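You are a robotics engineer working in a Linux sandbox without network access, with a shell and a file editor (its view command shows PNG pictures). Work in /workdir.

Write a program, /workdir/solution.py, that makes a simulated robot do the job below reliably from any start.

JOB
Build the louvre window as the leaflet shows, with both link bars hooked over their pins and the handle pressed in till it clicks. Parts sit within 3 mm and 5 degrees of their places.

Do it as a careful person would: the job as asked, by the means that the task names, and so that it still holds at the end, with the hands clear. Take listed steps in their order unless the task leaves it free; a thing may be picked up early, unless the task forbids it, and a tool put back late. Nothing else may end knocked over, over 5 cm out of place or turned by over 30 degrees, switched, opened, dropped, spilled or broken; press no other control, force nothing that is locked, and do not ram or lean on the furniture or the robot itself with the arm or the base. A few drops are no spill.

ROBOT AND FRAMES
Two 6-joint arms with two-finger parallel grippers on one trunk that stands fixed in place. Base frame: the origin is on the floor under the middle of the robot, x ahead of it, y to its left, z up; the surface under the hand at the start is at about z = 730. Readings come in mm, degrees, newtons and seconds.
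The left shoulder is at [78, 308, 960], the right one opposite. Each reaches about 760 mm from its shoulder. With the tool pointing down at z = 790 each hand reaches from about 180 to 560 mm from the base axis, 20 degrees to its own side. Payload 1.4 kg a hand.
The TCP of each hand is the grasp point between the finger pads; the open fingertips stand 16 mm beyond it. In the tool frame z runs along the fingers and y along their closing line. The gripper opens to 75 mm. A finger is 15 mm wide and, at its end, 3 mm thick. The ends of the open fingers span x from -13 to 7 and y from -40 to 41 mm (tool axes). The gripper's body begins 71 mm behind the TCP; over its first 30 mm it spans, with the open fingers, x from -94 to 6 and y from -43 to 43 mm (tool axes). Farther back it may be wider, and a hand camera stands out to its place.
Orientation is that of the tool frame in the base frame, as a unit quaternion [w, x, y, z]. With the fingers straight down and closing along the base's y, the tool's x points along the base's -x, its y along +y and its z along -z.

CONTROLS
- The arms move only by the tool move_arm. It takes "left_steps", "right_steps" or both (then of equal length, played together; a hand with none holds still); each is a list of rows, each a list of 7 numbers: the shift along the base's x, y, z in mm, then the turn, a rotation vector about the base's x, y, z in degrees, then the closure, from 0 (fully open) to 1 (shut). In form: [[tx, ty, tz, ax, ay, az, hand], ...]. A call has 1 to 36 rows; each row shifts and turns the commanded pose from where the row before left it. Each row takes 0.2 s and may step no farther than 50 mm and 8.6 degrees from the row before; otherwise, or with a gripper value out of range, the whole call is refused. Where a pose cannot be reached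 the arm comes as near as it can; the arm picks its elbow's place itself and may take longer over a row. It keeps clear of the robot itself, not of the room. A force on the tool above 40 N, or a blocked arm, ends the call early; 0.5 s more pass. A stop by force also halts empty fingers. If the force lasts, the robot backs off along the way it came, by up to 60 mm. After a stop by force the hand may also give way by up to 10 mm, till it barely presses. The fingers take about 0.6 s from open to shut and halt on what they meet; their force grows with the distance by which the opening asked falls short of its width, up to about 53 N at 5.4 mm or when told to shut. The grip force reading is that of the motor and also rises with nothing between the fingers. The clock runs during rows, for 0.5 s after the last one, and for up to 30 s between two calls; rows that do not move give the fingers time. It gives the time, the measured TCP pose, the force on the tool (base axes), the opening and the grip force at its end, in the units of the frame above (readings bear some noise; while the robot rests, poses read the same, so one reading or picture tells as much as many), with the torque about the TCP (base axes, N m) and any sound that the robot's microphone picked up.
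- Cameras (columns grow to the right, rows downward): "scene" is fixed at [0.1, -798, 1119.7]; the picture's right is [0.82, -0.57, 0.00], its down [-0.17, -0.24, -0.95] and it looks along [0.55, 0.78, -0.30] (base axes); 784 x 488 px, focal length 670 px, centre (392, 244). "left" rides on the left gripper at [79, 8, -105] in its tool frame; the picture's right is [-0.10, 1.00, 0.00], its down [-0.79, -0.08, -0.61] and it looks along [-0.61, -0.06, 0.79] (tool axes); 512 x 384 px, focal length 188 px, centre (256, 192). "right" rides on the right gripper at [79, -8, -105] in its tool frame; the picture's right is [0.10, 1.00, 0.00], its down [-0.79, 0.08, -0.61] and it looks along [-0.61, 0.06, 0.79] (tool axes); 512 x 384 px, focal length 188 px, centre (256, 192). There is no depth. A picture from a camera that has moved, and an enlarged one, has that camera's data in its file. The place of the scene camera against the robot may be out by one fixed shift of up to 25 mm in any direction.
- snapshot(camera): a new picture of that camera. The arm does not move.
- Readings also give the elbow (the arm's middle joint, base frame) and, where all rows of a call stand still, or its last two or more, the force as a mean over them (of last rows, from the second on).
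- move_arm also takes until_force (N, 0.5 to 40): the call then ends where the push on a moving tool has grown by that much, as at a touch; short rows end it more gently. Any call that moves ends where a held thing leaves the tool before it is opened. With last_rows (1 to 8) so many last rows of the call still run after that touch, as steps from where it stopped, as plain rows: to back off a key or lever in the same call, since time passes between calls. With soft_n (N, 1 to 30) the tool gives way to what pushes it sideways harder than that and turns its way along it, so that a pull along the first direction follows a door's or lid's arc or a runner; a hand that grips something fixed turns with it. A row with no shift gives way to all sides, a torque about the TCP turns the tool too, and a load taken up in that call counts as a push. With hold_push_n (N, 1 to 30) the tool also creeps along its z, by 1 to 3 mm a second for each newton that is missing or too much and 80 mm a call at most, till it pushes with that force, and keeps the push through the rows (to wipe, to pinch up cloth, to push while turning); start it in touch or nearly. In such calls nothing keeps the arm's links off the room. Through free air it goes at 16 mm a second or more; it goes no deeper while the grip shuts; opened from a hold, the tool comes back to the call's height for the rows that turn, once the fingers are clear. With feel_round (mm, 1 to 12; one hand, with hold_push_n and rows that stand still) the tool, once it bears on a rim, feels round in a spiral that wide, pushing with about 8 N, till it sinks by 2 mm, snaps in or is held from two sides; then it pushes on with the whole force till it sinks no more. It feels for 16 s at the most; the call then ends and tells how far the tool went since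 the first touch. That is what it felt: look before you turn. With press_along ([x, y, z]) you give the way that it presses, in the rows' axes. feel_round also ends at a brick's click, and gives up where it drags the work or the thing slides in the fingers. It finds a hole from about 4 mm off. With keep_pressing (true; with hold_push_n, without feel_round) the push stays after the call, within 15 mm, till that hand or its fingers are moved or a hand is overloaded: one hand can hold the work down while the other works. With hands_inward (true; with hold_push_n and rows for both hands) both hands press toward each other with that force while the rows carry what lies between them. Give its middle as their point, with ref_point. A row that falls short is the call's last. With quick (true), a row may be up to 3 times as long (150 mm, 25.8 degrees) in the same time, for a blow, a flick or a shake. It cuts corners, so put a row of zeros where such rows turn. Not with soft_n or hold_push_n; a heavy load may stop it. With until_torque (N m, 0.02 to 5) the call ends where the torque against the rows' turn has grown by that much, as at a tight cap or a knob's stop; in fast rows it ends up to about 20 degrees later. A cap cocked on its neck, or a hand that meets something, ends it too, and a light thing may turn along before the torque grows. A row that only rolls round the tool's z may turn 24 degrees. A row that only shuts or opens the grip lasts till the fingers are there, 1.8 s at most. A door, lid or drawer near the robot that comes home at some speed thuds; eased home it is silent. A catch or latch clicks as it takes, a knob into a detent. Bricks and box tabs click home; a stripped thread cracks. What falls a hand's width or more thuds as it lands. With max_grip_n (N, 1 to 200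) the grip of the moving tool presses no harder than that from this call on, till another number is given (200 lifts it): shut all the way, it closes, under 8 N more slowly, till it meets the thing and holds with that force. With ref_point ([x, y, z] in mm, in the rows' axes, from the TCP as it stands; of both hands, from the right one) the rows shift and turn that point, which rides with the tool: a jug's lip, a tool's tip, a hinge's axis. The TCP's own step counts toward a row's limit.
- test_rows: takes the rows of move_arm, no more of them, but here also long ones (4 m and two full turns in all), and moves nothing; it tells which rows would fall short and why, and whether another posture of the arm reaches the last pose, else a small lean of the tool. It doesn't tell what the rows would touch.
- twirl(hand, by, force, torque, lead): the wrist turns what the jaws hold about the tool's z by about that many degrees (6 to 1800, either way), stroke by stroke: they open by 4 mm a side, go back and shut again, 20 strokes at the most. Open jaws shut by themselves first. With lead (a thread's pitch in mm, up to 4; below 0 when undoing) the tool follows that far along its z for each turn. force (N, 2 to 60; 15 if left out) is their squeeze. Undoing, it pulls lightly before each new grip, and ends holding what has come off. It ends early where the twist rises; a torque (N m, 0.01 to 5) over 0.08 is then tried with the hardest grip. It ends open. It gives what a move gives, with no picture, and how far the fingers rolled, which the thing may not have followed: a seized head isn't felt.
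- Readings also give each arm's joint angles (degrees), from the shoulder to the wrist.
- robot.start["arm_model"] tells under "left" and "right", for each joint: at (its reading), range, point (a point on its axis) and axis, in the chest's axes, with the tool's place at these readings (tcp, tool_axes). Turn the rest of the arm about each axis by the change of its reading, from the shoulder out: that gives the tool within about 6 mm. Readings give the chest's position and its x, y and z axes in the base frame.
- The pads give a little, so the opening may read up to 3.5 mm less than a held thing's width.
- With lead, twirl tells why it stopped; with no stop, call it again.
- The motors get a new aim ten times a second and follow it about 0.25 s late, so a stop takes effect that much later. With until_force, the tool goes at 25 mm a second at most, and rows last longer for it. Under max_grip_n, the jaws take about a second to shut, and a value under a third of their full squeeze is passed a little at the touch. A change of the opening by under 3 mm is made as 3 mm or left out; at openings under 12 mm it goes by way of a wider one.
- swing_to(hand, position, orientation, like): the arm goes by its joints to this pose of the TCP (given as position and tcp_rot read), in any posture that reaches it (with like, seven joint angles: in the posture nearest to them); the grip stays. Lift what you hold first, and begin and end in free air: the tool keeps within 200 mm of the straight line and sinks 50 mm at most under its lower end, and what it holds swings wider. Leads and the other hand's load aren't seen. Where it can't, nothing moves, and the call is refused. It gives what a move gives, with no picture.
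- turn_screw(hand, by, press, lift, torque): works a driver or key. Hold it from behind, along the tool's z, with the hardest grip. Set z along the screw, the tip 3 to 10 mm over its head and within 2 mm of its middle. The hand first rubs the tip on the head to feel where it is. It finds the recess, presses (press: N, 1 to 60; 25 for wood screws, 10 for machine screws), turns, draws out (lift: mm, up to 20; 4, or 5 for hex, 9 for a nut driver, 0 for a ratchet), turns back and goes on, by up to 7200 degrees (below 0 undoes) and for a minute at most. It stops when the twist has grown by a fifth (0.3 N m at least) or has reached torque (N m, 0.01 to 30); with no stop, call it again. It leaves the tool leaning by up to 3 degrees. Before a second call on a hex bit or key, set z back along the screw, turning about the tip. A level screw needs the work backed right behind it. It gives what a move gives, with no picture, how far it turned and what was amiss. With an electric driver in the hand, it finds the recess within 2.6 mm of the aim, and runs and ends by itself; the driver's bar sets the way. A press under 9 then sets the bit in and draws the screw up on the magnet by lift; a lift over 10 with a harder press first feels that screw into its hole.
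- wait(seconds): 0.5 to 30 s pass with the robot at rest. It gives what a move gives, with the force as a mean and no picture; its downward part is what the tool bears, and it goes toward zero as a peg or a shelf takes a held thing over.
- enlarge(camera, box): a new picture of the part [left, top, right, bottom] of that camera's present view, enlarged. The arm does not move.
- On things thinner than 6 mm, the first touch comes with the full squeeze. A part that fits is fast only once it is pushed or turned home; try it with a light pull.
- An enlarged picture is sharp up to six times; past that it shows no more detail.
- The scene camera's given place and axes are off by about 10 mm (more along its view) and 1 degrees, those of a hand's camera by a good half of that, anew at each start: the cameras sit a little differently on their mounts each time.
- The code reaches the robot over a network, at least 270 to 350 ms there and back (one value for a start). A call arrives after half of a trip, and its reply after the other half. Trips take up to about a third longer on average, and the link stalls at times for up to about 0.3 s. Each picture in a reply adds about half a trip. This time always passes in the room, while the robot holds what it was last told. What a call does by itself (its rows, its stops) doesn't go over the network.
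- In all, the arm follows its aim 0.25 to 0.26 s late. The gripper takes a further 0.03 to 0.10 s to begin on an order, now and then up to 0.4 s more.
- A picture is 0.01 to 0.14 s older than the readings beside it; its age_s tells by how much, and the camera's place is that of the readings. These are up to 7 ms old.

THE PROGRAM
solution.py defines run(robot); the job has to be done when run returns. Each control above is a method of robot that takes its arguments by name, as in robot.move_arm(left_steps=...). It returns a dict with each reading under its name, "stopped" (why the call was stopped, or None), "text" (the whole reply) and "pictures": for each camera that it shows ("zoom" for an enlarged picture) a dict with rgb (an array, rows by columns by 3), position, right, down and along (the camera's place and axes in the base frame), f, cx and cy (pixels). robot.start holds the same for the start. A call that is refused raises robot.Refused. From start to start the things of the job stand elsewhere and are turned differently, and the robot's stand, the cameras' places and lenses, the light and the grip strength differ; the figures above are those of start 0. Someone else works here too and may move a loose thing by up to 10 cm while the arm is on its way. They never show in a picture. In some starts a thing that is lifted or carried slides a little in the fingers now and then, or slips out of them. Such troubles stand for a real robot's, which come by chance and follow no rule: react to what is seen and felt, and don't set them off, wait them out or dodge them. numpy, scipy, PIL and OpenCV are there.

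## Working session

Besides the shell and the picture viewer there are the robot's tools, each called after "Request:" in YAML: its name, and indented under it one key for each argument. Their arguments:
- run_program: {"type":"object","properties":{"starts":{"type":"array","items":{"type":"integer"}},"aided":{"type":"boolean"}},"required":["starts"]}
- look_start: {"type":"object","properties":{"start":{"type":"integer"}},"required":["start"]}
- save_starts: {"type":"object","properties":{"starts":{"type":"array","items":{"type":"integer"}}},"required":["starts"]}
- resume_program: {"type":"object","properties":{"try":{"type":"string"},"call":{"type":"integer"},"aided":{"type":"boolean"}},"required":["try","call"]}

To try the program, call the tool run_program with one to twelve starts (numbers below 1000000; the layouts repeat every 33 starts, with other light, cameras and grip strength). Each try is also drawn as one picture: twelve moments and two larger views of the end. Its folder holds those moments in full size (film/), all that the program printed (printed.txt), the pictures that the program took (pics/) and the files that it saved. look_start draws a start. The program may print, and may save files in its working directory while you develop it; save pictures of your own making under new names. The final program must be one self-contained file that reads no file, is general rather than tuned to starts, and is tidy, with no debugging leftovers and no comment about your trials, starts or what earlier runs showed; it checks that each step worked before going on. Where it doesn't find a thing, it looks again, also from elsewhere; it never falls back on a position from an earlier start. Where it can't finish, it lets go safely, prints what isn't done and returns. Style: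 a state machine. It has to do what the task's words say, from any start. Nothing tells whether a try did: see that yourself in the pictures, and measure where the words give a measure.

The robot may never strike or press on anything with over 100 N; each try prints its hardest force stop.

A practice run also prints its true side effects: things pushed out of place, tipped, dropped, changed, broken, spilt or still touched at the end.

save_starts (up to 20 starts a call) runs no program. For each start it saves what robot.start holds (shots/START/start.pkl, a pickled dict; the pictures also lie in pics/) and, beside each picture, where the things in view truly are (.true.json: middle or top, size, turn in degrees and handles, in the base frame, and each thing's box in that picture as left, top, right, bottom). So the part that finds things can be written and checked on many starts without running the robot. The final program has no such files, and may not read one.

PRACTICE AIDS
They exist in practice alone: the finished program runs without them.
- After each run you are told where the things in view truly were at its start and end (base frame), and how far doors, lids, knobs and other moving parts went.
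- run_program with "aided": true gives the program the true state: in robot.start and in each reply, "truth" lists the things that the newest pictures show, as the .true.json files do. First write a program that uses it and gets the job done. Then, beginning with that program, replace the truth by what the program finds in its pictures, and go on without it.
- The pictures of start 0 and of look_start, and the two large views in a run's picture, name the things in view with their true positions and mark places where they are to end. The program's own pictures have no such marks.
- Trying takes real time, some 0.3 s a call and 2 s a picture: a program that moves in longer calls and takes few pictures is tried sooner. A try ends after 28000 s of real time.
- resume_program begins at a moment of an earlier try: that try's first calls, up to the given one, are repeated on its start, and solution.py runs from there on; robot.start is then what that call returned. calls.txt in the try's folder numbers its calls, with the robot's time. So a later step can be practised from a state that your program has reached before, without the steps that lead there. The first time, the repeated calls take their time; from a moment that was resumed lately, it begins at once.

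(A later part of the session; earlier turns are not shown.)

```bash
cd /workdir && cat src/d_vision.py
```

```text
# ---------------------------------------------------------------- fitting models to pictures

CAMERA_DOUBT = np.array([1.0, 1.0, 1.0, 0.2, 0.2, 0.2])


def sample(image, pixels):
    flat = pixels.astype(np.float32).reshape(len(pixels), -1, 2)
    values = cv2.remap(image, flat[..., 0], flat[..., 1], cv2.INTER_LINEAR, borderMode=cv2.BORDER_REPLICATE)
    return values.reshape(pixels.shape[:-1] + image.shape[2:])


class View:
    """A hand camera's picture, with the camera's pose and the depth at which the robot blocks each pixel."""

    def __init__(self, picture, arm, balls):
        self.arm, self.motors, self.rgb = arm, arm.motors, picture["rgb"]
        self.f, self.c = picture["f"], np.array([picture["cx"], picture["cy"]]) - 0.5
        self.T, self.masks = arm.camera(self.motors), {}
        self.blocked = np.full(self.rgb.shape[:2], 9999, np.uint16)
        centres, radii = put(inv(self.T), balls[:, :3]), balls[:, 3] * 1.05 + 1
        ahead = (centres[:, 2] > 5) & (norm(centres) > 1.3 * radii)
        centres, radii = centres[ahead], radii[ahead]
        widths = radii / np.sqrt(1 - (radii / norm(centres)) ** 2)
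        rims = put(heading(centres, [1, 0, 0]), rod("z", (0, 0), [(0, 1)], 12)) * widths[:, None, None]
        rims += centres[:, None]
        corners = np.clip(rims[..., :2] / np.maximum(rims[..., 2:], 2) * self.f + self.c, -9000, 9000)
        depths = norm(centres) - radii
        for k in np.argsort(-depths):
            cv2.fillConvexPoly(self.blocked, corners[k].round().astype(np.int32), int(depths[k]))

    @property
    def eye(self):
        return self.T[:3, 3]

    @property
    def image(self):
        return self.rgb.astype(np.float32)

    def pixels(self, points):
        local = (points - self.eye) @ self.T[:3, :3]
        return local[..., :2] / np.maximum(local[..., 2:], 1) * self.f + self.c

    def probe(self, image, poses, points):
        """The image's values at the points of a thing, for each of its poses; NaN outside the picture."""
        lens = np.array([[self.f, 0, self.c[0], 0], [0, self.f, self.c[1], 0], [0, 0, 1, 0]]) @ inv(self.T)
        points, values = np.swapaxes(points, -1, -2).astype(np.float32), []
        for k in range(0, len(poses), 2000):
            M = (lens @ poses[k:k + 2000]).astype(np.float32)
            x, y, z = np.swapaxes(M[..., :3] @ (points[k:k + 2000] if points.ndim == 3 else points) + M[..., 3:], 0, 1)
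            z = np.maximum(z, 1)
            values.append(cv2.remap(image, x / z, y / z, cv2.INTER_LINEAR, borderValue=(np.nan,) * 4))
        return np.concatenate(values) if values else np.zeros((0, points.shape[-1]))

    def likeness(self, colour):
        """How well each pixel fits a colour, from 0 to 1; the wood in the picture sets the scale."""
        if colour not in self.masks:
            self.masks[colour] = self.mask(colour)
        return self.masks[colour]

    def mask(self, colour):
        red, green, blue = np.moveaxis(cv2.GaussianBlur(self.image, (0, 0), 0.8) + 1, -1, 0)
        wood = (red - blue > 0.2 * green) & (green > 50)
        wood |= wood.sum() < 500
        warmth, light = (red - blue) / max(np.percentile((red - blue)[wood], 45), 25), green / np.median(green[wood])
        if colour == "dark":
            return expit((0.5 + 2 * np.maximum(0.45 - light, 0) - np.abs(warmth)) / 0.06) * expit((1.2 - light) / 0.08)
        if colour == "pale":
            return expit((0.6 - warmth / light) / 0.1) * expit((red / np.median(red[wood]) - 0.85) / 0.06)
        if colour == "orange":
            return expit((warmth / light - 1.35) / 0.12)
        if colour == "green":
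            return expit((1.08 - red / green) / 0.03) * expit((0.97 - blue / green) / 0.02)
        size = 2 * int(6 * self.f / (self.eye[2] - TABLE)) + 3
        return expit((cv2.morphologyEx(blue, cv2.MORPH_TOPHAT, np.ones((size, size))) - 22) / 6) * expit((0.8 - warmth) / 0.1)

    def without(self, things):
        """The same view with what these things cover left out."""
        view = copy.copy(self)
        view.blocked = self.blocked.copy()
        for thing in things:
            for corners in thing.shape.solids:
                corners = put(thing.T, corners)
                depth = (corners - self.eye) @ self.T[:3, 2] - 20
                cuts = [a + (b - a) * u / (u - v) for a, u in zip(corners[depth > 0], depth[depth > 0])
                        for b, v in zip(corners[depth <= 0], depth[depth <= 0])]
                if depth.max() > 0:
                    pixels = self.pixels(np.vstack([corners[depth > 0], *cuts])).round().astype(np.int32)
                    cv2.fillConvexPoly(view.blocked, cv2.convexHull(pixels), 0)
        return view

    def unblocked(self, image):
        """The image with NaN where the robot is in the way."""
        image = image.astype(np.float32)
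        image[self.blocked < 9999] = np.nan
        return image

    def rays(self, pixels):
        return unit(np.concatenate([(pixels - self.c) / self.f, np.ones(pixels.shape[:-1] + (1,))], -1)
                    @ self.T[:3, :3].T)

    def shows(self, points, pixels=None):
        """Which points lie in the picture and are not behind the robot."""
        pixels = self.pixels(points) if pixels is None else pixels
        inside = ((pixels > 2) & (pixels < np.array(self.blocked.shape[::-1]) - 3)).all(-1)
        inside &= (points - self.eye) @ self.T[:3, 2] > 20
        index = np.where(inside[..., None], pixels, 0).round().astype(int)
        return inside & (self.blocked[index[..., 1], index[..., 0]] > norm(points - self.eye))


class Outline:
    """The edge points of a thing that a view should show, and where it does show edges near them."""

    def __init__(self, view, thing, others=()):
        shape, T = thing.shape, thing.T
        index, rim = shape.seen(put(inv(T), view.eye))
        points = put(T, shape.points[index])
        keep = view.shows(points)
        for other in others:
            if other is not thing and keep.any():
                offset, rays = other.centre - view.eye, unit(points - view.eye)
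                near = keep & (offset @ offset - (rays @ offset) ** 2 < other.shape.radius ** 2)
                keep[near] = ~other.shape.hides(put(inv(other.T), view.eye), put(inv(other.T), points[near]))
        self.view, self.thing, self.index, self.rim = view, thing, index[keep], rim[keep]
        self.project()

    def project(self):
        view, shape, T = self.view, self.thing.shape, self.thing.T
        self.points = put(T, shape.points[self.index])
        self.pixels = view.pixels(self.points)
        along = view.pixels(self.points + shape.tangents[self.index] @ T[:3, :3].T) - self.pixels
        outward = view.pixels(self.points + unit(shape.normals[self.index].sum(1)) @ T[:3, :3].T) - self.pixels
        self.normals = unit(along)[:, ::-1] * [-1, 1]
        self.normals *= np.where(np.sum(outward * self.normals, 1) < 0, -1, 1)[:, None]
        self.scale = view.f / np.maximum((self.points - view.eye) @ view.T[:3, 2], 20)
        self.length = norm(along) * shape.length[self.index]

    def search(self, image, reach):
        """Finds the best edge within reach (mm) across each point: its offset in pixels and its strength."""
        self.reach = reach = max(1.5, reach * np.median(self.scale))
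        step = max(0.5, reach / 16)
        offsets = np.arange(-np.ceil(reach / step) - 2, np.ceil(reach / step) + 3) * step
        along = self.normals[:, ::-1] * [-1, 1] * np.clip(self.length, 1, 9)[:, None] / 3
        across = self.pixels[:, None] + offsets[:, None] * self.normals[:, None]
        profile = sum(sample(image, across + k * along[:, None]) for k in (-1, 0, 1)) / 3
        slope = norm(profile[:, 2:] - profile[:, :-2]) * (4.6 / np.sqrt(profile.mean((1, 2)) + 4))[:, None]
        slope[:, 1:-1] = slope[:, 1:-1] / 2 + (slope[:, 2:] + slope[:, :-2]) / 4
        a, b, c = slope[:, :-2], slope[:, 1:-1], slope[:, 2:]
        merit = ((b >= a) & (b > c) & (b > 2.5)) * np.minimum(b, 25) ** 0.7 * np.exp(-(offsets[2:-2] / reach) ** 2)
        best = np.arange(len(merit)), merit.argmax(1)
        a, b, c = a[best], b[best], c[best]
        self.offset = offsets[2:-2][best[1]] + step / 2 * np.clip((a - c) / np.minimum(a - 2 * b + c, -1e-6), -1, 1)
        self.strength = np.where(merit[best] > 0, np.minimum(b / 12, 1), 0)

    def equations(self):
        """Normal equations for a nudge of the thing about the base's origin."""
        view = self.view
        local = (self.points - view.eye) @ view.T[:3, :3]
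        pull = np.c_[self.normals, -np.sum(self.normals * local[:, :2], 1) / local[:, 2]] @ view.T[:3, :3].T
        J = np.c_[pull, np.radians(np.cross(self.points, pull))] * self.scale[:, None]
        share = np.minimum(self.length / self.scale / 10, 1) / (0.4 ** 2 + (0.25 * self.scale) ** 2)
        weight = share * self.strength / (1 + (self.offset / (0.4 * self.reach)) ** 2) ** 2
        return J.T @ (J * weight[:, None]), J.T @ (weight * self.offset)

    def rater(self, width):
        """A function that rates poses near the thing's by the contrast across these edges, width pixels a side."""
        view, shape = self.view, self.thing.shape
        image = view.unblocked(np.sqrt(cv2.GaussianBlur(view.image, (0, 0), 0.6 * width) + 4))
        across = np.c_[self.normals, 0 * self.scale] @ view.T[:3, :3].T @ self.thing.T[:3, :3]
        across *= width / self.scale[:, None]
        points = np.vstack([shape.points[self.index] + across, shape.points[self.index] - across])
        weights = np.minimum(self.length / 3, self.length / self.scale) * np.where(self.rim, 1, 0.6)

        def rate(poses):
            one, two = np.split(view.probe(image, poses, points), 2, axis=1)
            contrast = np.nan_to_num(np.einsum("pnc,pnc->pn", one - two, one - two))
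            return contrast / (contrast + 2.0) @ weights

        return rate

    def support(self):
        """The length of outline (mm) that has an edge right on it, and the whole length."""
        length = self.length / self.scale * np.where(self.rim, 1, 0.5)
        on = np.exp(-self.offset ** 2 / (0.8 ** 2 + (0.5 * self.scale) ** 2)) * np.minimum(2 * self.strength, 1)
        return np.array([length @ on, length.sum()])


def about_origin(point):
    """Maps a nudge about a point to the same nudge about the base's origin."""
    A = np.eye(6)
    A[:3, 3:] = np.radians(np.cross(point, np.eye(3))).T
    return A


class Belief:
    """Where a view or thing is thought to be, and how surely: doubts are along the axes given (or the base's).

    With an anchor, the belief rides along with that view, as a held part does with its hand's camera.
    """

    def __init__(self, item, doubt, axes=np.eye(3), anchor=None):
        self.item, self.anchor = item, anchor
        self.pivot = item.shape.centre if isinstance(item, Thing) else np.zeros(3)
        self.guess = (inv(anchor.T) if anchor else np.eye(4)) @ item.T @ shift(*self.pivot)
        axes = np.kron(np.eye(2), axes)
        self.weight = axes @ np.diag(1 / np.square(doubt)) @ axes.T

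    @property
    def point(self):
        return put(self.item.T, self.pivot)

    def miss(self):
        return gap(self.item.T @ shift(*self.pivot), self.anchor.T @ self.guess if self.anchor else self.guess)


def adjust(views, things, beliefs, reaches, others=()):
    """Moves the views and things that have a belief till the things' edges lie on those in the pictures.

    Returns the outlines as they end. The others only hide things.
    """
    slot = {id(belief.item): slice(6 * k, 6 * k + 6) for k, belief in enumerate(beliefs)}
    images, outlines = {id(view): view.image for view in views}, []
    for k, reach in enumerate([*reaches, reaches[-1]]):
        if k % 2 == 0:
            outlines = [Outline(view, thing, [*things, *others]) for view in views for thing in things]
            outlines = [outline for outline in outlines if len(outline.index) > 3]
        for outline in outlines:
            outline.project()
            outline.search(images[id(outline.view)], reach)
        if k == len(reaches) or not beliefs:
            break
        levers = {id(belief.item): about_origin(belief.point) for belief in beliefs}
        H, g = np.zeros((6 * len(beliefs),) * 2), np.zeros(6 * len(beliefs))
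        for belief in beliefs:
            J = np.zeros((6, len(g)))
            J[:, slot[id(belief.item)]] = np.eye(6)
            if id(belief.anchor) in slot:
                J[:, slot[id(belief.anchor)]] = -about_origin(-belief.point) @ levers[id(belief.anchor)]
            H, g = H + J.T @ belief.weight @ J, g - J.T @ belief.weight @ belief.miss()
        for outline in outlines:
            J = np.zeros((6, len(g)))
            for item, sign in ((outline.thing, 1), (outline.view, -1)):
                if id(item) in slot:
                    J[:, slot[id(item)]] = sign * levers[id(item)]
            A, b = outline.equations()
            H, g = H + J.T @ A @ J, g + J.T @ b
        step = np.linalg.solve(H, g)
        for belief in beliefs:
            belief.item.T = nudge(belief.item.T, step[slot[id(belief.item)]], belief.point)
    return outlines


def support(outlines, thing=None):
    """The share of a thing's outline that the pictures bear out, and the length (mm) they bear out."""
    on, whole = sum((o.support() for o in outlines if thing in (None, o.thing)), np.zeros(2))
    return on / max(whole, 20), on


def appraiser(views, shape, centre, width, by_colour=True):
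    """A function that rates any poses of the shape by its colour and by the contrast over width mm across its edges."""
    images = []
    for view in views:
        blur = max(0.6 * width * view.f / norm(centre - view.eye), 0.6)
        colour = view.likeness(shape.colour) if by_colour else np.ones(view.blocked.shape)
        layers = np.dstack([np.sqrt(view.image[..., ::2] + 4), colour])
        images.append(view.unblocked(cv2.GaussianBlur(layers, (0, 0), blur)))
    points, across, outer = np.split(shape.aspects, [3, 6], axis=2)
    pairs = np.concatenate([points - width * across, points + width * across], 1)

    def rate(poses):
        total, seen = 0, 0
        for view, image in zip(views, images):
            aspect = ((put(inv(poses), view.eye) - shape.centre) @ DIRECTIONS.T).argmax(1)
            step = np.subtract(*np.split(view.probe(image, poses, pairs[aspect]), 2, axis=1))
            contrast = step[..., 0] ** 2 + step[..., 1] ** 2
            edges = contrast / (contrast + 1.0) + 0.5 * step[..., 2] * outer[aspect, :, 0]
            colour = view.probe(image, poses, shape.spots)[..., 2]
            total = total + np.nan_to_num(edges).mean(1) + 1.5 * np.nan_to_num(colour - 1).mean(1)
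            seen = seen + np.isfinite(edges).mean(1)
        return total / np.maximum(seen, 0.7 * min(len(views), 3)) - np.maximum(1 - seen, 0)

    return lambda poses: np.concatenate([rate(poses[k:k + 4000]) for k in range(0, len(poses), 4000)])


def tint(views, colour, poses, points):
    """For each pose, how well the points show the colour: the mean over the views, less where few views see them."""
    values = np.array([view.probe(view.unblocked(view.likeness(colour)), poses, points) for view in views])
    return (np.nansum(values, 0) / np.maximum(np.isfinite(values).sum(0), min(len(views), 2))).mean(1)


def hunt(score, views, shape, seeds, reach, doubt, random, rounds=20, width=40, keep=8):
    """Improves the seed poses by ever smaller random nudges; returns the poses and their scores, best first.

    A nudge moves the shape by about reach mm as the views see it, and by no more than the doubt: six sizes along
    and about the base's axes, or six nudges.
    """
    moved = put(nudge(seeds[:, None], np.eye(7, 6, -1), put(seeds, shape.centre)[:, None]), shape.corners)
    H = np.linalg.inv(doubt.T @ doubt) if np.ndim(doubt) == 2 else np.diag(1 / np.square(doubt))
    for view in views:
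        rays = moved - view.eye
        J = ((unit(rays[:, 1:]) - unit(rays[:, :1])) * norm(rays[:, :1])[..., None]).reshape(len(seeds), 6, -1)
        H = H + J @ np.swapaxes(J, 1, 2) / (8 * len(views) * reach ** 2)
    best, merits, spreads = seeds, score(seeds), np.swapaxes(np.linalg.cholesky(np.linalg.inv(H)), 1, 2)
    for k in range(rounds):
        steps = random.normal(size=(len(best), width, 6)) @ spreads * 0.2 ** (k / rounds)
        steps *= random.uniform(0.15, 1, (len(best), width, 1))
        trials = nudge(best[:, None], steps, put(best, shape.centre)[:, None])
        scores = score(trials.reshape(-1, 4, 4)).reshape(len(best), width)
        rows, picks = np.arange(len(best)), scores.argmax(1)
        best = np.where((scores[rows, picks] > merits)[:, None, None], trials[rows, picks], best)
        merits = np.maximum(merits, scores[rows, picks])
        order = np.argsort(-merits)[:max(keep, int(0.87 * len(best)))]
        best, merits, spreads = best[order], merits[order], spreads[order]
    return best, merits


def resting(shape, poses):
    """Rates poses by how likely it is that the shape has come to rest in them."""
    balls = carry(poses, shape.balls[::len(shape.balls) // 40 + 1])
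    height = (balls[..., 2] - balls[..., 3]).min(-1) - TABLE
    return -(np.minimum(height + 2, 0) / 12) ** 2 - np.clip(height - 2, 0, 60) / 400


def tumbled(views, shape, low, high, solids, random):
    """Poses in which a long, dark thing may lie in a part of the table, judged by colour alone."""
    spots = shift(*grid(*(np.arange(a, b, 7) for a, b in zip(low, high)), TABLE + np.arange(7, 72, 8)))
    merit = tint(views, shape.colour, spots, np.zeros((1, 3)))
    spots, merit = spots[merit > 0.6], merit[merit > 0.6]
    for thing in solids:
        merit[thing.distance(spots[:, :3, 3]) < 2] = 0
    spots = spots[np.argsort(-merit)[:np.count_nonzero(merit)]]
    cells = np.unique(spots[:, :2, 3] // 42, axis=0, return_inverse=True)[1].ravel()
    rank = np.cumsum(np.eye(cells.max(initial=0) + 1, dtype=int)[cells], 0)[np.arange(len(cells)), cells]
    spots = spots[rank <= 70][:1800]
    yaw, pitch = grid(np.arange(0, 180, 12), (-55, -32, -14, 0, 14, 32, 55))
    lines = (spots[:, None] @ np.vstack([turn("z", yaw) @ turn("y", 90 + pitch), [np.eye(4)]])).reshape(-1, 4, 4)
    half, middle = np.ptp(shape.spots[:, 2]) / 2, np.median(shape.spots, 0)
    lines = lines[lines[:, 2, 3] - half * np.abs(lines[:, 2, 2]) > TABLE]
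    merit = tint(views, shape.colour, lines, block([0], [0], np.linspace(-half, half, 7)))
    lines = random.permutation(lines[np.argsort(-merit)[:min(8000, np.sum(merit > 0.6))]])[:1400]
    flip, roll = grid((0, 180), np.arange(0, 360, 45))
    return (lines[:, None] @ turn("x", flip) @ turn("z", roll) @ shift(*-middle)).reshape(-1, 4, 4)


def strewn(shape, low, high, random, count=120000):
    """Poses in which a flat thing may stand, lie or lean in a part of the table."""
    leaning = random.random(count) < 0.4
    roll = np.where(leaning, random.uniform(0, 180, count), random.choice([0, 90, 90], count))
    poses = (shift(*random.uniform(low, high, (count, 2)).T, 0) @ turn("z", random.uniform(0, 360, count))
             @ turn("y", leaning * random.normal(0, 12, count)) @ turn("x", roll) @ shift(*-shape.centre))
    height = np.where(roll == 0, 6, random.choice([0, 0, 0, FRAME_TOP], count))
    return shift(0, 0, TABLE + height - put(poses, shape.corners)[..., 2].min(1)) @ poses


def search(views, shape, seeds, doubt, widths, limit, least, random, prior=lambda poses: 0, by_colour=True):
    """Up to so many things of the shape, found from the seeds; what one covers is left out for the next."""
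    found = []
    while len(found) < limit and len(seeds):
        rest, poses, centre = [view.without(found) for view in views], seeds, put(seeds, shape.centre).mean(0)
        for stage, width in enumerate(widths, 1):
            rate = appraiser(rest, shape, centre, width, by_colour)
            scores = rate(poses) + prior(poses)
            if stage == 1:
                seeds = seeds[np.argsort(-scores)[:6 * len(seeds) // 10 + 1]]
            poses = distinct(poses, scores, 48 // stage, 2 * width, shape.radius / 2)
            poses, scores = hunt(lambda poses: rate(poses) + prior(poses), views, shape, poses, 2.5 * width, doubt,
                                 random, 12, 30, 48 // (stage + 1))
        new, fill = [], np.c_[shape.spots, np.zeros(len(shape.spots))] if shape.balls is None else shape.balls
        for T, score in zip(poses, scores):
            if score > max(least, scores[0] - 0.25) and len(found + new) < limit and all(
                    thing.clearance(carry(T, fill)) > (15 if thing in new else -3) for thing in found + new):
                new.append(Thing(shape, T))
                new[-1].score = score  #DEV
        for thing in new:
            seeds = seeds[thing.distance(put(seeds, shape.spots[::4])).min(1, initial=9) > min(shape.radius / 8 - 7, 8)]
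        found += new
        if not new:
            break
    return found


def register(view, things, doubt, random, others=()):
    """Sets a view's pose by things whose places are known; returns their outlines."""
    outlines = [Outline(view, thing, [*things, *others]) for thing in things]
    outlines = [outline for outline in outlines if len(outline.index) > 10]
    if outlines:
        first, worlds = outlines[0].thing, nudge(np.eye(4), random.normal(size=(1500, 6)) * doubt, view.eye)
        for size, count in ((2.5, 24), (1.2, 6)):
            raters = [(outline.rater(max(size * np.median(outline.scale), 0.9)), outline.thing) for outline in outlines]

            def score(poses):
                slip = norm(gap(first.T @ inv(poses) @ view.T, view.T) / doubt)
                return sum(rate(poses @ inv(first.T) @ thing.T) for rate, thing in raters) / (1 + 0.012 * slip ** 2)

            seeds = (worlds @ first.T)[np.argsort(-score(worlds @ first.T))[:count]]
            worlds = hunt(score, [view], first.shape, seeds, 2 * size, 2 * doubt, random, 12, 24, 6)[0] @ inv(first.T)
        view.T = inv(worlds[0]) @ view.T
    return adjust([view], things, [Belief(view, doubt)], (2, 2, 1.5, 1.5), others)


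def refit(views, part, doubt, random, axes=np.eye(3), others=()):
    """Sets a part's pose, which is known but for the doubt (along the axes); returns its outlines."""
    shape, spread = part.shape, np.diag(doubt) @ np.kron(np.eye(2), axes.T)
    belief, start, trials = Belief(part, doubt, axes), part.T @ shift(*shape.centre), []

    def prior(poses):
        return -0.012 * norm(gap(poses @ shift(*shape.centre), start) @ np.linalg.inv(spread)) ** 2

    poses = nudge(part.T, random.normal(size=(2500, 6)) * random.uniform(0, 1.5, (2500, 1)) @ spread, part.centre)
    for width, count in ((1.6, 32), (0.8, 12)):
        rate = appraiser(views, shape, part.centre, width, by_colour=shape is not BAR)
        poses = distinct(poses, rate(poses) + prior(poses), count, 2 * width, shape.radius / 2)
        poses, scores = hunt(lambda poses: rate(poses) + prior(poses), views, shape, poses, 2.5 * width, spread, random,
                             12, 30, 2 * count // 3)
    for part.T in [*distinct(poses, scores, 4, 2, shape.radius / 2), part.T]:
        outlines = adjust(views, [part], [belief], (1.5, 1.5, 1, 1), others)
        trials.append((support(outlines)[0] + 0.3 * rate(part.T[None])[0] + 0.8 * prior(part.T), part.T, outlines))
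    _, part.T, outlines = max(trials, key=lambda trial: trial[0])
    return outlines


def distinct(poses, scores, count, apart, lever=100.0):
    """The best poses, each at least so far from the better ones; a turn counts as its way at this lever."""
    order = np.argsort(-scores)[:200 * count]
    poses = poses[order]
    marks = np.c_[poses[:, :3, 3], poses[:, :3, :3].reshape(-1, 9) * lever / np.sqrt(2)]
    free, chosen = np.ones(len(poses), bool), []
    while free.any() and len(chosen) < count:
        chosen.append(free.argmax())
        free &= norm(marks - marks[chosen[-1]]) > apart
    return poses[chosen]
```

```bash
cd /workdir && cat src/f_scene.py
```

```text
# ---------------------------------------------------------------- finding things

WORKPLACE = np.array([400.0, 50.0, TABLE + 30])
UNKNOWN = Shape([block((150, 900), (-900, 900), (0, 125)), block((500, 900), (-900, 900), (0, 190)),
                 block((570, 900), (-900, 900), (0, 270))], 900)
LOW_THINGS = Shape([block((150, 900), (-900, 900), (0, 110))], 900)
OUTSKIRTS = Shape([block((150, 900), (-900, -600), (0, 110)), block((150, 900), (580, 900), (0, 110)),
                   block((660, 900), (360, 900), (0, 270)), block((840, 900), (-900, 900), (0, 400))], 900)
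FLAT_DOUBT = np.array([15, 15, 0.01, 0.01, 0.01, 8])
SURE = 0.62


def levelled(T):
    """The nearest pose that stands flat on the table."""
    return heading(UP, T[:3, 0], [*T[:2, 3], TABLE])


class Scene(Body):
    """Finds the frame and the parts, and keeps track of them."""

    def __init__(self, robot):
        super().__init__(robot)
        self.forget()

    def forget(self):
        """Starts with nothing known of the table, and keeps the arms above all that may be on it."""
        self.frame, self.tray, self.unknown = None, None, Thing(UNKNOWN, shift(0, 0, TABLE))
        self.things = [Thing(PLATFORM, shift(0, 0, TABLE)), self.unknown, Thing(OUTSKIRTS, shift(0, 0, TABLE))]
        self.calibration, self.wide_views = Calibration(self.arms), []

    def loose(self, shape):
        return [thing for thing in self.things if thing.shape is shape and thing.seat is None]

    def seated(self):
        return [thing for thing in self.things if thing.seat is not None]

    def move_frame(self, T):
        self.frame.T = T
        for part in self.seated():
            part.T = T @ part.seat

    def solids(self):
        """The things that pictures show as modelled, held ones included."""
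        things = self.things + [arm.held for arm in self.arms if arm.held]
        return [thing for thing in things if thing.shape not in (UNKNOWN, LOW_THINGS, OUTSKIRTS, *RACKS.values())]

    def visit(self, wishes):
        """Takes arms to where they see points: {arm: (points, distances, cost of the directions and joint angles)}."""
        goals = {arm: REST for arm in self.arms if arm not in wishes}
        for arm, wish in wishes.items():
            other = self.other(arm)
            q = np.array([0.0, 0, 90, 80, 90, 0]) if other in wishes and other not in goals else goals.get(other)
            goals[arm] = self.vantage(arm, *wish, self.balls(other, q), skip=[self.unknown])
            if goals[arm] is None:
                raise Setback(f"the {arm.side} hand finds no place to look from")
        self.travel(goals)

    def tour(self, points, distances, count):
        """Takes arms, one stop after the other, to see their points from directions far apart: {arm: points}."""
        earlier = {arm: [] for arm in points}

        def cost(arm):
            return lambda directions, q: 200 * (1 - directions[:, 2]) - 320 * np.minimum(
                cdist(directions, [-UP, *earlier[arm]]).min(1), 0.75)

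        for _ in range(count):
            self.visit({arm: (points[arm], distances, cost(arm)) for arm in points})
            for arm in points:
                earlier[arm].append(unit(arm.camera(arm.motors)[:3, 3] - points[arm].mean(0)))
            yield

    # -- the frame

    def match_frame(self, view, seeds):
        """The frame as one picture shows it, allowing for a camera that is some degrees off; sets the view's pose."""
        light = view.unblocked(np.log(cv2.GaussianBlur(view.image[..., 2], (0, 0), 1.2) + 12))

        def score(poses):
            bright, dark = np.split(view.probe(light, poses, FRAME_MARKS), 2, axis=1)
            contrast = np.clip(np.nan_to_num(bright - dark), -0.2, 0.35 * FRAME_WEIGHTS ** 0.7) @ FRAME_WEIGHTS ** 0.7
            tilt = np.degrees(norm(poses[:, :2, 2]))
            sunk = put(inv(poses), view.eye)[:, 2] - (view.eye[2] - TABLE)
            return contrast - (tilt / 5) ** 2 - (sunk / 20) ** 2

        poses, scores = seeds, score(seeds)
        for count, reach in ((150, 14), (30, 7)):
            poses = distinct(poses, scores, count, reach)
            poses, scores = hunt(score, [view], FRAME, poses, reach, [40, 40, 30, 8, 8, 8], self.random, keep=20)
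        trials = []
        for T in distinct(poses, scores, 3, 15):
            rate = Outline(view, Thing(FRAME, T)).rater(1.3)
            poses, scores = hunt(lambda poses: 10 * score(poses) + rate(poses), [view], FRAME, np.array([T] * 12),
                                 6, [20, 20, 20, 4, 4, 4], self.random, width=20, keep=4)
            trials.append((scores[0], poses[0]))
        T = max(trials, key=lambda trial: trial[0])[1]
        level = levelled(T)
        view.T = level @ inv(T) @ view.T
        adjust([view], [Thing(FRAME, level)], [Belief(view, [15, 15, 15, 3, 3, 3])], (2, 2, 2, 1.5))
        dbg.log("match", [int(t[0]) for t in trials])  #DEV
        return level

    def find_frame(self, view):
        """Looks for the frame anywhere in front of the robot; the brass bush tells which way round it lies.

        Returns its pose, either way round, or None.
        """
        view.T = view.arm.camera(view.motors)
        x, y, yaw = grid(np.arange(-180, 181, 12), np.arange(-240, 241, 12), np.arange(0, 180, 5))
        frame = Thing(FRAME, self.match_frame(view, shift(WORKPLACE[0] + x, WORKPLACE[1] + y, TABLE) @ turn("z", yaw)))
        share, length = support(adjust([view], [frame], [], (2,)))
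        spots = [put(frame.T @ turn("z", yaw), rod("z", BUSH, [(FRAME_TOP + 5, 5)], 8)) for yaw in (0, 180)]
        colours = [sample(view.image, view.pixels(spot)).mean(0) + 5 for spot in spots]
        brass = [np.log(green / blue) for _, green, blue in colours]
        dbg.log("frame", share, length, brass, frame.T[:3, 3])  #DEV
        if share < 0.62 or length < 1100:
            return None
        if abs(brass[0] - brass[1]) > 0.3 and view.shows(spots[np.argmax(brass)]).all():
            self.frame = Thing(FRAME, frame.T @ turn("z", 180 * np.argmax(brass)))
            self.frame.merit = 1.0
            self.things.append(self.frame)
        return frame.T

    def sight(self, view, landmark, rough=False):
        """Sets a view's pose by a landmark and calibrates with it; tells whether the landmark was seen well."""
        view.T = start = view.arm.camera(view.motors)
        if rough:
            slips = self.random.normal(size=(6000, 6)) * [15, 15, 12, 4, 4, 4]
            view.T = landmark.T @ inv(self.match_frame(view, nudge(landmark.T, slips, view.eye))) @ view.T
        outlines = register(view, [landmark], (2 if rough else 4) * CAMERA_DOUBT, self.random, self.solids())
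        share, length = support(outlines)
        dbg.log("sight", view.arm.side, view.n, "%.2f %d" % (share, length), gap(view.T, start))  #DEV
        if share < 0.66 or length < 4.5 * landmark.shape.radius:
            view.T = start
            return False
        self.calibration.add(outlines[0])
        self.calibration.solve()
        return True

    def sight_fingers(self, arm):
        """Finds how the camera sits on the hand from a picture of the open fingers."""
        tips = Thing(fingertips(arm.opening), np.eye(4))
        view = self.look(arm, put(arm.tool, np.vstack(tips.shape.solids)))
        view.T, view.blocked[:] = arm.mount(), 9999
        rate = Outline(view, tips).rater(1.5)
        poses, _ = hunt(rate, [view], tips.shape, np.array([tips.T] * 10), 2.5, [3, 3, 4, 0.4, 0.4, 0.4], self.random)
        view.T = inv(poses[0]) @ view.T
        outlines = adjust([view], [tips], [Belief(view, [2, 2, 2, 0.3, 0.3, 0.3])], (1, 1, 0.7, 0.7))
        dbg.log("fingers", arm.side, support(outlines), gap(view.T, arm.mount()))  #DEV
        if support(outlines)[0] > 0.7:
            self.calibration.add(outlines[0], on_hand=True)
            self.calibration.solve()

    def locate_frame(self):
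        """Finds the frame, and calibrates both arms by seeing it in many postures."""
        def wish(arm, points, distances, x, y):
            earlier = np.array([arm.q] + [sighting[0] for sighting in self.calibration.sightings[arm]])
            return points, distances, lambda directions, q: (220 * norm(directions - unit([x, -y * arm.sign, 0.85]))
                                                             - 2 * np.minimum(cdist(q, earlier).min(1), 85) * bool(self.frame))

        points = WORKPLACE + block((-170, 170), (-200, 200), [0])
        for lean in [(-0.1, 0.45), (0.1, 0.7), (-0.4, 0.45), (0, 0.2)] * 3:
            distances = (300, 400) if self.frame else (380, 460)
            self.visit({arm: wish(arm, points, distances, *lean) for arm in (self.right, self.left)})
            views = [self.look(arm) for arm in (self.right, self.left)]
            self.wide_views += views
            for view in views:
                T = self.frame.T if self.frame else self.find_frame(view)
                if T is not None:
                    points = put(T, block((-140, 140), (-140, 140), [FRAME_TOP]))
            if self.frame:
                for view in views:
                    self.sight(view, self.frame, rough=True) or self.sight(view, self.frame, rough=True)
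                if min(map(len, self.calibration.sightings.values())) >= 4:
                    return
        raise Setback("the frame can't be seen well enough")

    # -- the parts

    def refresh(self, views):
        for view in views:
            view.T = view.arm.camera(view.motors)
        return views

    def find_standing(self, views, shape, xs, ys, yaws, limit, least, widths, height=0.0, doubt=FLAT_DOUBT):
        """Things that stand upright, at about a known height, anywhere in a part of the table."""
        x, y, yaw = grid(xs, ys, yaws)
        seeds = shift(x, y, TABLE + height) @ turn("z", yaw)
        merit = tint(views, shape.colour, seeds, shape.spots)
        seeds = seeds[np.argsort(-merit)[:8000]]
        for thing in self.solids():
            seeds = seeds[thing.distance(put(seeds, shape.spots[::3])).min(1, initial=9) > 0]

        def prior(poses):
            return -((poses[:, 2, 3] - TABLE - height) / 25) ** 2 - 3 * (1 - poses[:, 2, 2])

        found = search(views, shape, seeds, doubt, widths, limit, least, self.random, prior)
        dbg.log("standing", shape.colour, [(gap(t.T, shift(0, 0, 0)), round(float(t.score), 2)) for t in found])  #DEV
        self.things += found
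        return found

    def find_strays(self, views, shape, low, high, limit):
        """Parts that lie any way up in a part of the table; they replace those that were known there."""
        old = [part for part in self.loose(shape) if (low < part.centre[:2]).all() and (part.centre[:2] < high).all()]
        self.things = [thing for thing in self.things if thing not in old]
        known = [thing for thing in self.solids() if thing.shape.colour in (shape.colour, "pale") or thing.shape is PLATFORM]
        rest = [view.without(known) for view in views]
        if shape.colour == "dark":
            seeds, widths = tumbled(rest, shape, low, high, self.solids(), self.random), (3, 1.5)
        else:
            seeds, widths = strewn(shape, low, high, self.random), (5, 2.5, 1.2)
        found = search(rest, shape, seeds, [10, 10, 8, 20, 20, 20], widths, limit + 1, 0.45, self.random,
                       lambda poses: resting(shape, poses), by_colour=shape is not BAR)
        beliefs = [Belief(view, CAMERA_DOUBT) for view in views] + [Belief(part, [3, 3, 3, 8, 8, 8]) for part in found]
        outlines = adjust(views, found, beliefs, (2, 2, 1.5, 1.5), self.solids())
        for part in found:
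            part.merit = support(outlines, part)[0] * min(1, support(outlines, part)[1] / (6 * shape.radius))
            for earlier in old:
                if norm(earlier.centre - part.centre) < 25 and part.merit > 0.4:
                    part.merit, part.failures = max(part.merit, min(earlier.merit + 0.12, SURE)), earlier.failures
            dbg.log("stray", part.centre, "%.2f %.2f %d" % (part.score, *support(outlines, part)), part.T[2, :3])  #DEV
        self.things += sorted((part for part in found if part.merit > 0.4), key=lambda part: -part.merit)[:limit]
        dbg.fit("strays", outlines, None, None)  #DEV

    def find_racked(self, views, shape, limit):
        """Slats or bars that stand on edge in their rack."""
        self.things = [thing for thing in self.things if thing not in self.loose(shape)]
        side = 1 if shape is SLAT else -1
        found = self.find_standing(views, shape, np.arange(260, 640, 12), side * np.arange(0, 580, 4), np.arange(-21, 22, 3),
                                   limit, 0.3, (4, 3, 1.5), 6.0, [15, 15, 2, 4, 1, 5])
        for thing in found:
            thing.merit = 1.0
        self.things += [Thing(RACKS[shape], levelled(part.T)) for part in found]

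    def find_handle(self, views):
        """The handle, where it stands in the tray's boss."""
        stand = self.tray.T @ shift(*BOSS, 6)
        seeds = nudge(stand, self.random.normal(size=(300, 6)) * [1, 1, 1, 4, 4, 0])
        for handle in search(views, HANDLE, seeds, [2, 2, 1, 4, 4, 0.1], (2.5, 1.2), 1, 0.3, self.random,
                             lambda poses: -np.sum((gap(poses, stand) / [10, 10, 10, 30, 30, 99]) ** 2, -1)):
            dbg.log("handle", gap(handle.T, stand), handle.score)  #DEV
            handle.merit = 1.0
            self.things.append(handle)

    def survey(self):
        """Looks over the table on both sides of the frame and notes all that is on it."""
        near, far = block((170, 480), (-540, -40), [TABLE + 15]), block((440, 780), (-520, -60), [TABLE + 15])
        rack = block((260, 620), (110, 470), [TABLE + 70])
        views = {arm: [] for arm in self.arms}
        for _ in self.tour({self.right: near, self.left: rack}, (340, 420), 3):
            for arm, points in ((self.right, near), (self.left, rack)):
                self.wide_views.append(self.look(arm))
                self.sight(self.wide_views[-1], self.frame)
                views[arm].append(self.look(arm, points))
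            views[self.right].append(self.look(self.right, far))
        self.things.remove(self.unknown)
        self.find_standing(self.refresh(self.wide_views), LEAFLET, np.arange(460, 860, 25), np.arange(-900, 400, 25),
                           np.arange(-16, 17, 8), 2, 0.33, (14, 6), doubt=FLAT_DOUBT * [2, 2, 1, 1, 1, 1])
        self.things.append(self.unknown)
        self.unknown.shape = LOW_THINGS
        for _ in self.tour({self.right: far}, (290, 380), 2):
            views[self.right].append(self.look(self.right, far))
        self.things.remove(self.unknown)
        self.find_racked(self.refresh(views[self.left]), SLAT, 3)
        views = self.refresh(views[self.right])
        for self.tray in self.find_standing(views, TRAY, np.arange(260, 640, 14), np.arange(-450, 0, 14),
                                            np.arange(0, 360, 10), 1, 0.3, (5, 2)):
            for view in views:
                self.sight(view, self.tray)
            self.find_handle(self.refresh(views))
        self.find_racked(views, BAR, 2)
        self.find_strays(views, CLIP, np.array([180, -580]), np.array([800, 20]), 6)

    def inspect(self, shape, centre, reach, limit):
        """Looks from three sides for parts of a shape around a point on the table."""
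        arm = self.left if centre[1] > 60 else self.right
        points = block((-reach, reach), (-reach, reach), [0]) + [*centre[:2], TABLE + 15]
        views = [self.look(arm, points) for _ in self.tour({arm: points}, (130 + reach, 210 + reach), 3)]
        self.find_strays(views, shape, centre[:2] - reach, centre[:2] + reach, limit)

    def relocate_frame(self):
        """Finds the frame again after it has been moved, with all that is seated in it."""
        points = put(self.frame.T, block((-200, 200), (-200, 200), [FRAME_TOP]))
        x, y, yaw = grid(np.arange(-120, 121, 8), np.arange(-120, 121, 8), np.arange(-40, 41, 4))
        for arm in self.arms:
            for _ in self.tour({arm: points}, (380, 460), 2):
                view = self.look(arm)
                level = self.match_frame(view, self.frame.T @ shift(x, y, 0) @ turn("z", yaw))
                T = arm.camera(arm.motors) @ inv(view.T) @ level
                if support(adjust([view], [Thing(FRAME, level)], [], (2,)))[0] > 0.5:
                    self.move_frame(levelled(T))
                    self.frame.merit = 1.0
                    return
        raise Setback("the frame can't be found again")
```

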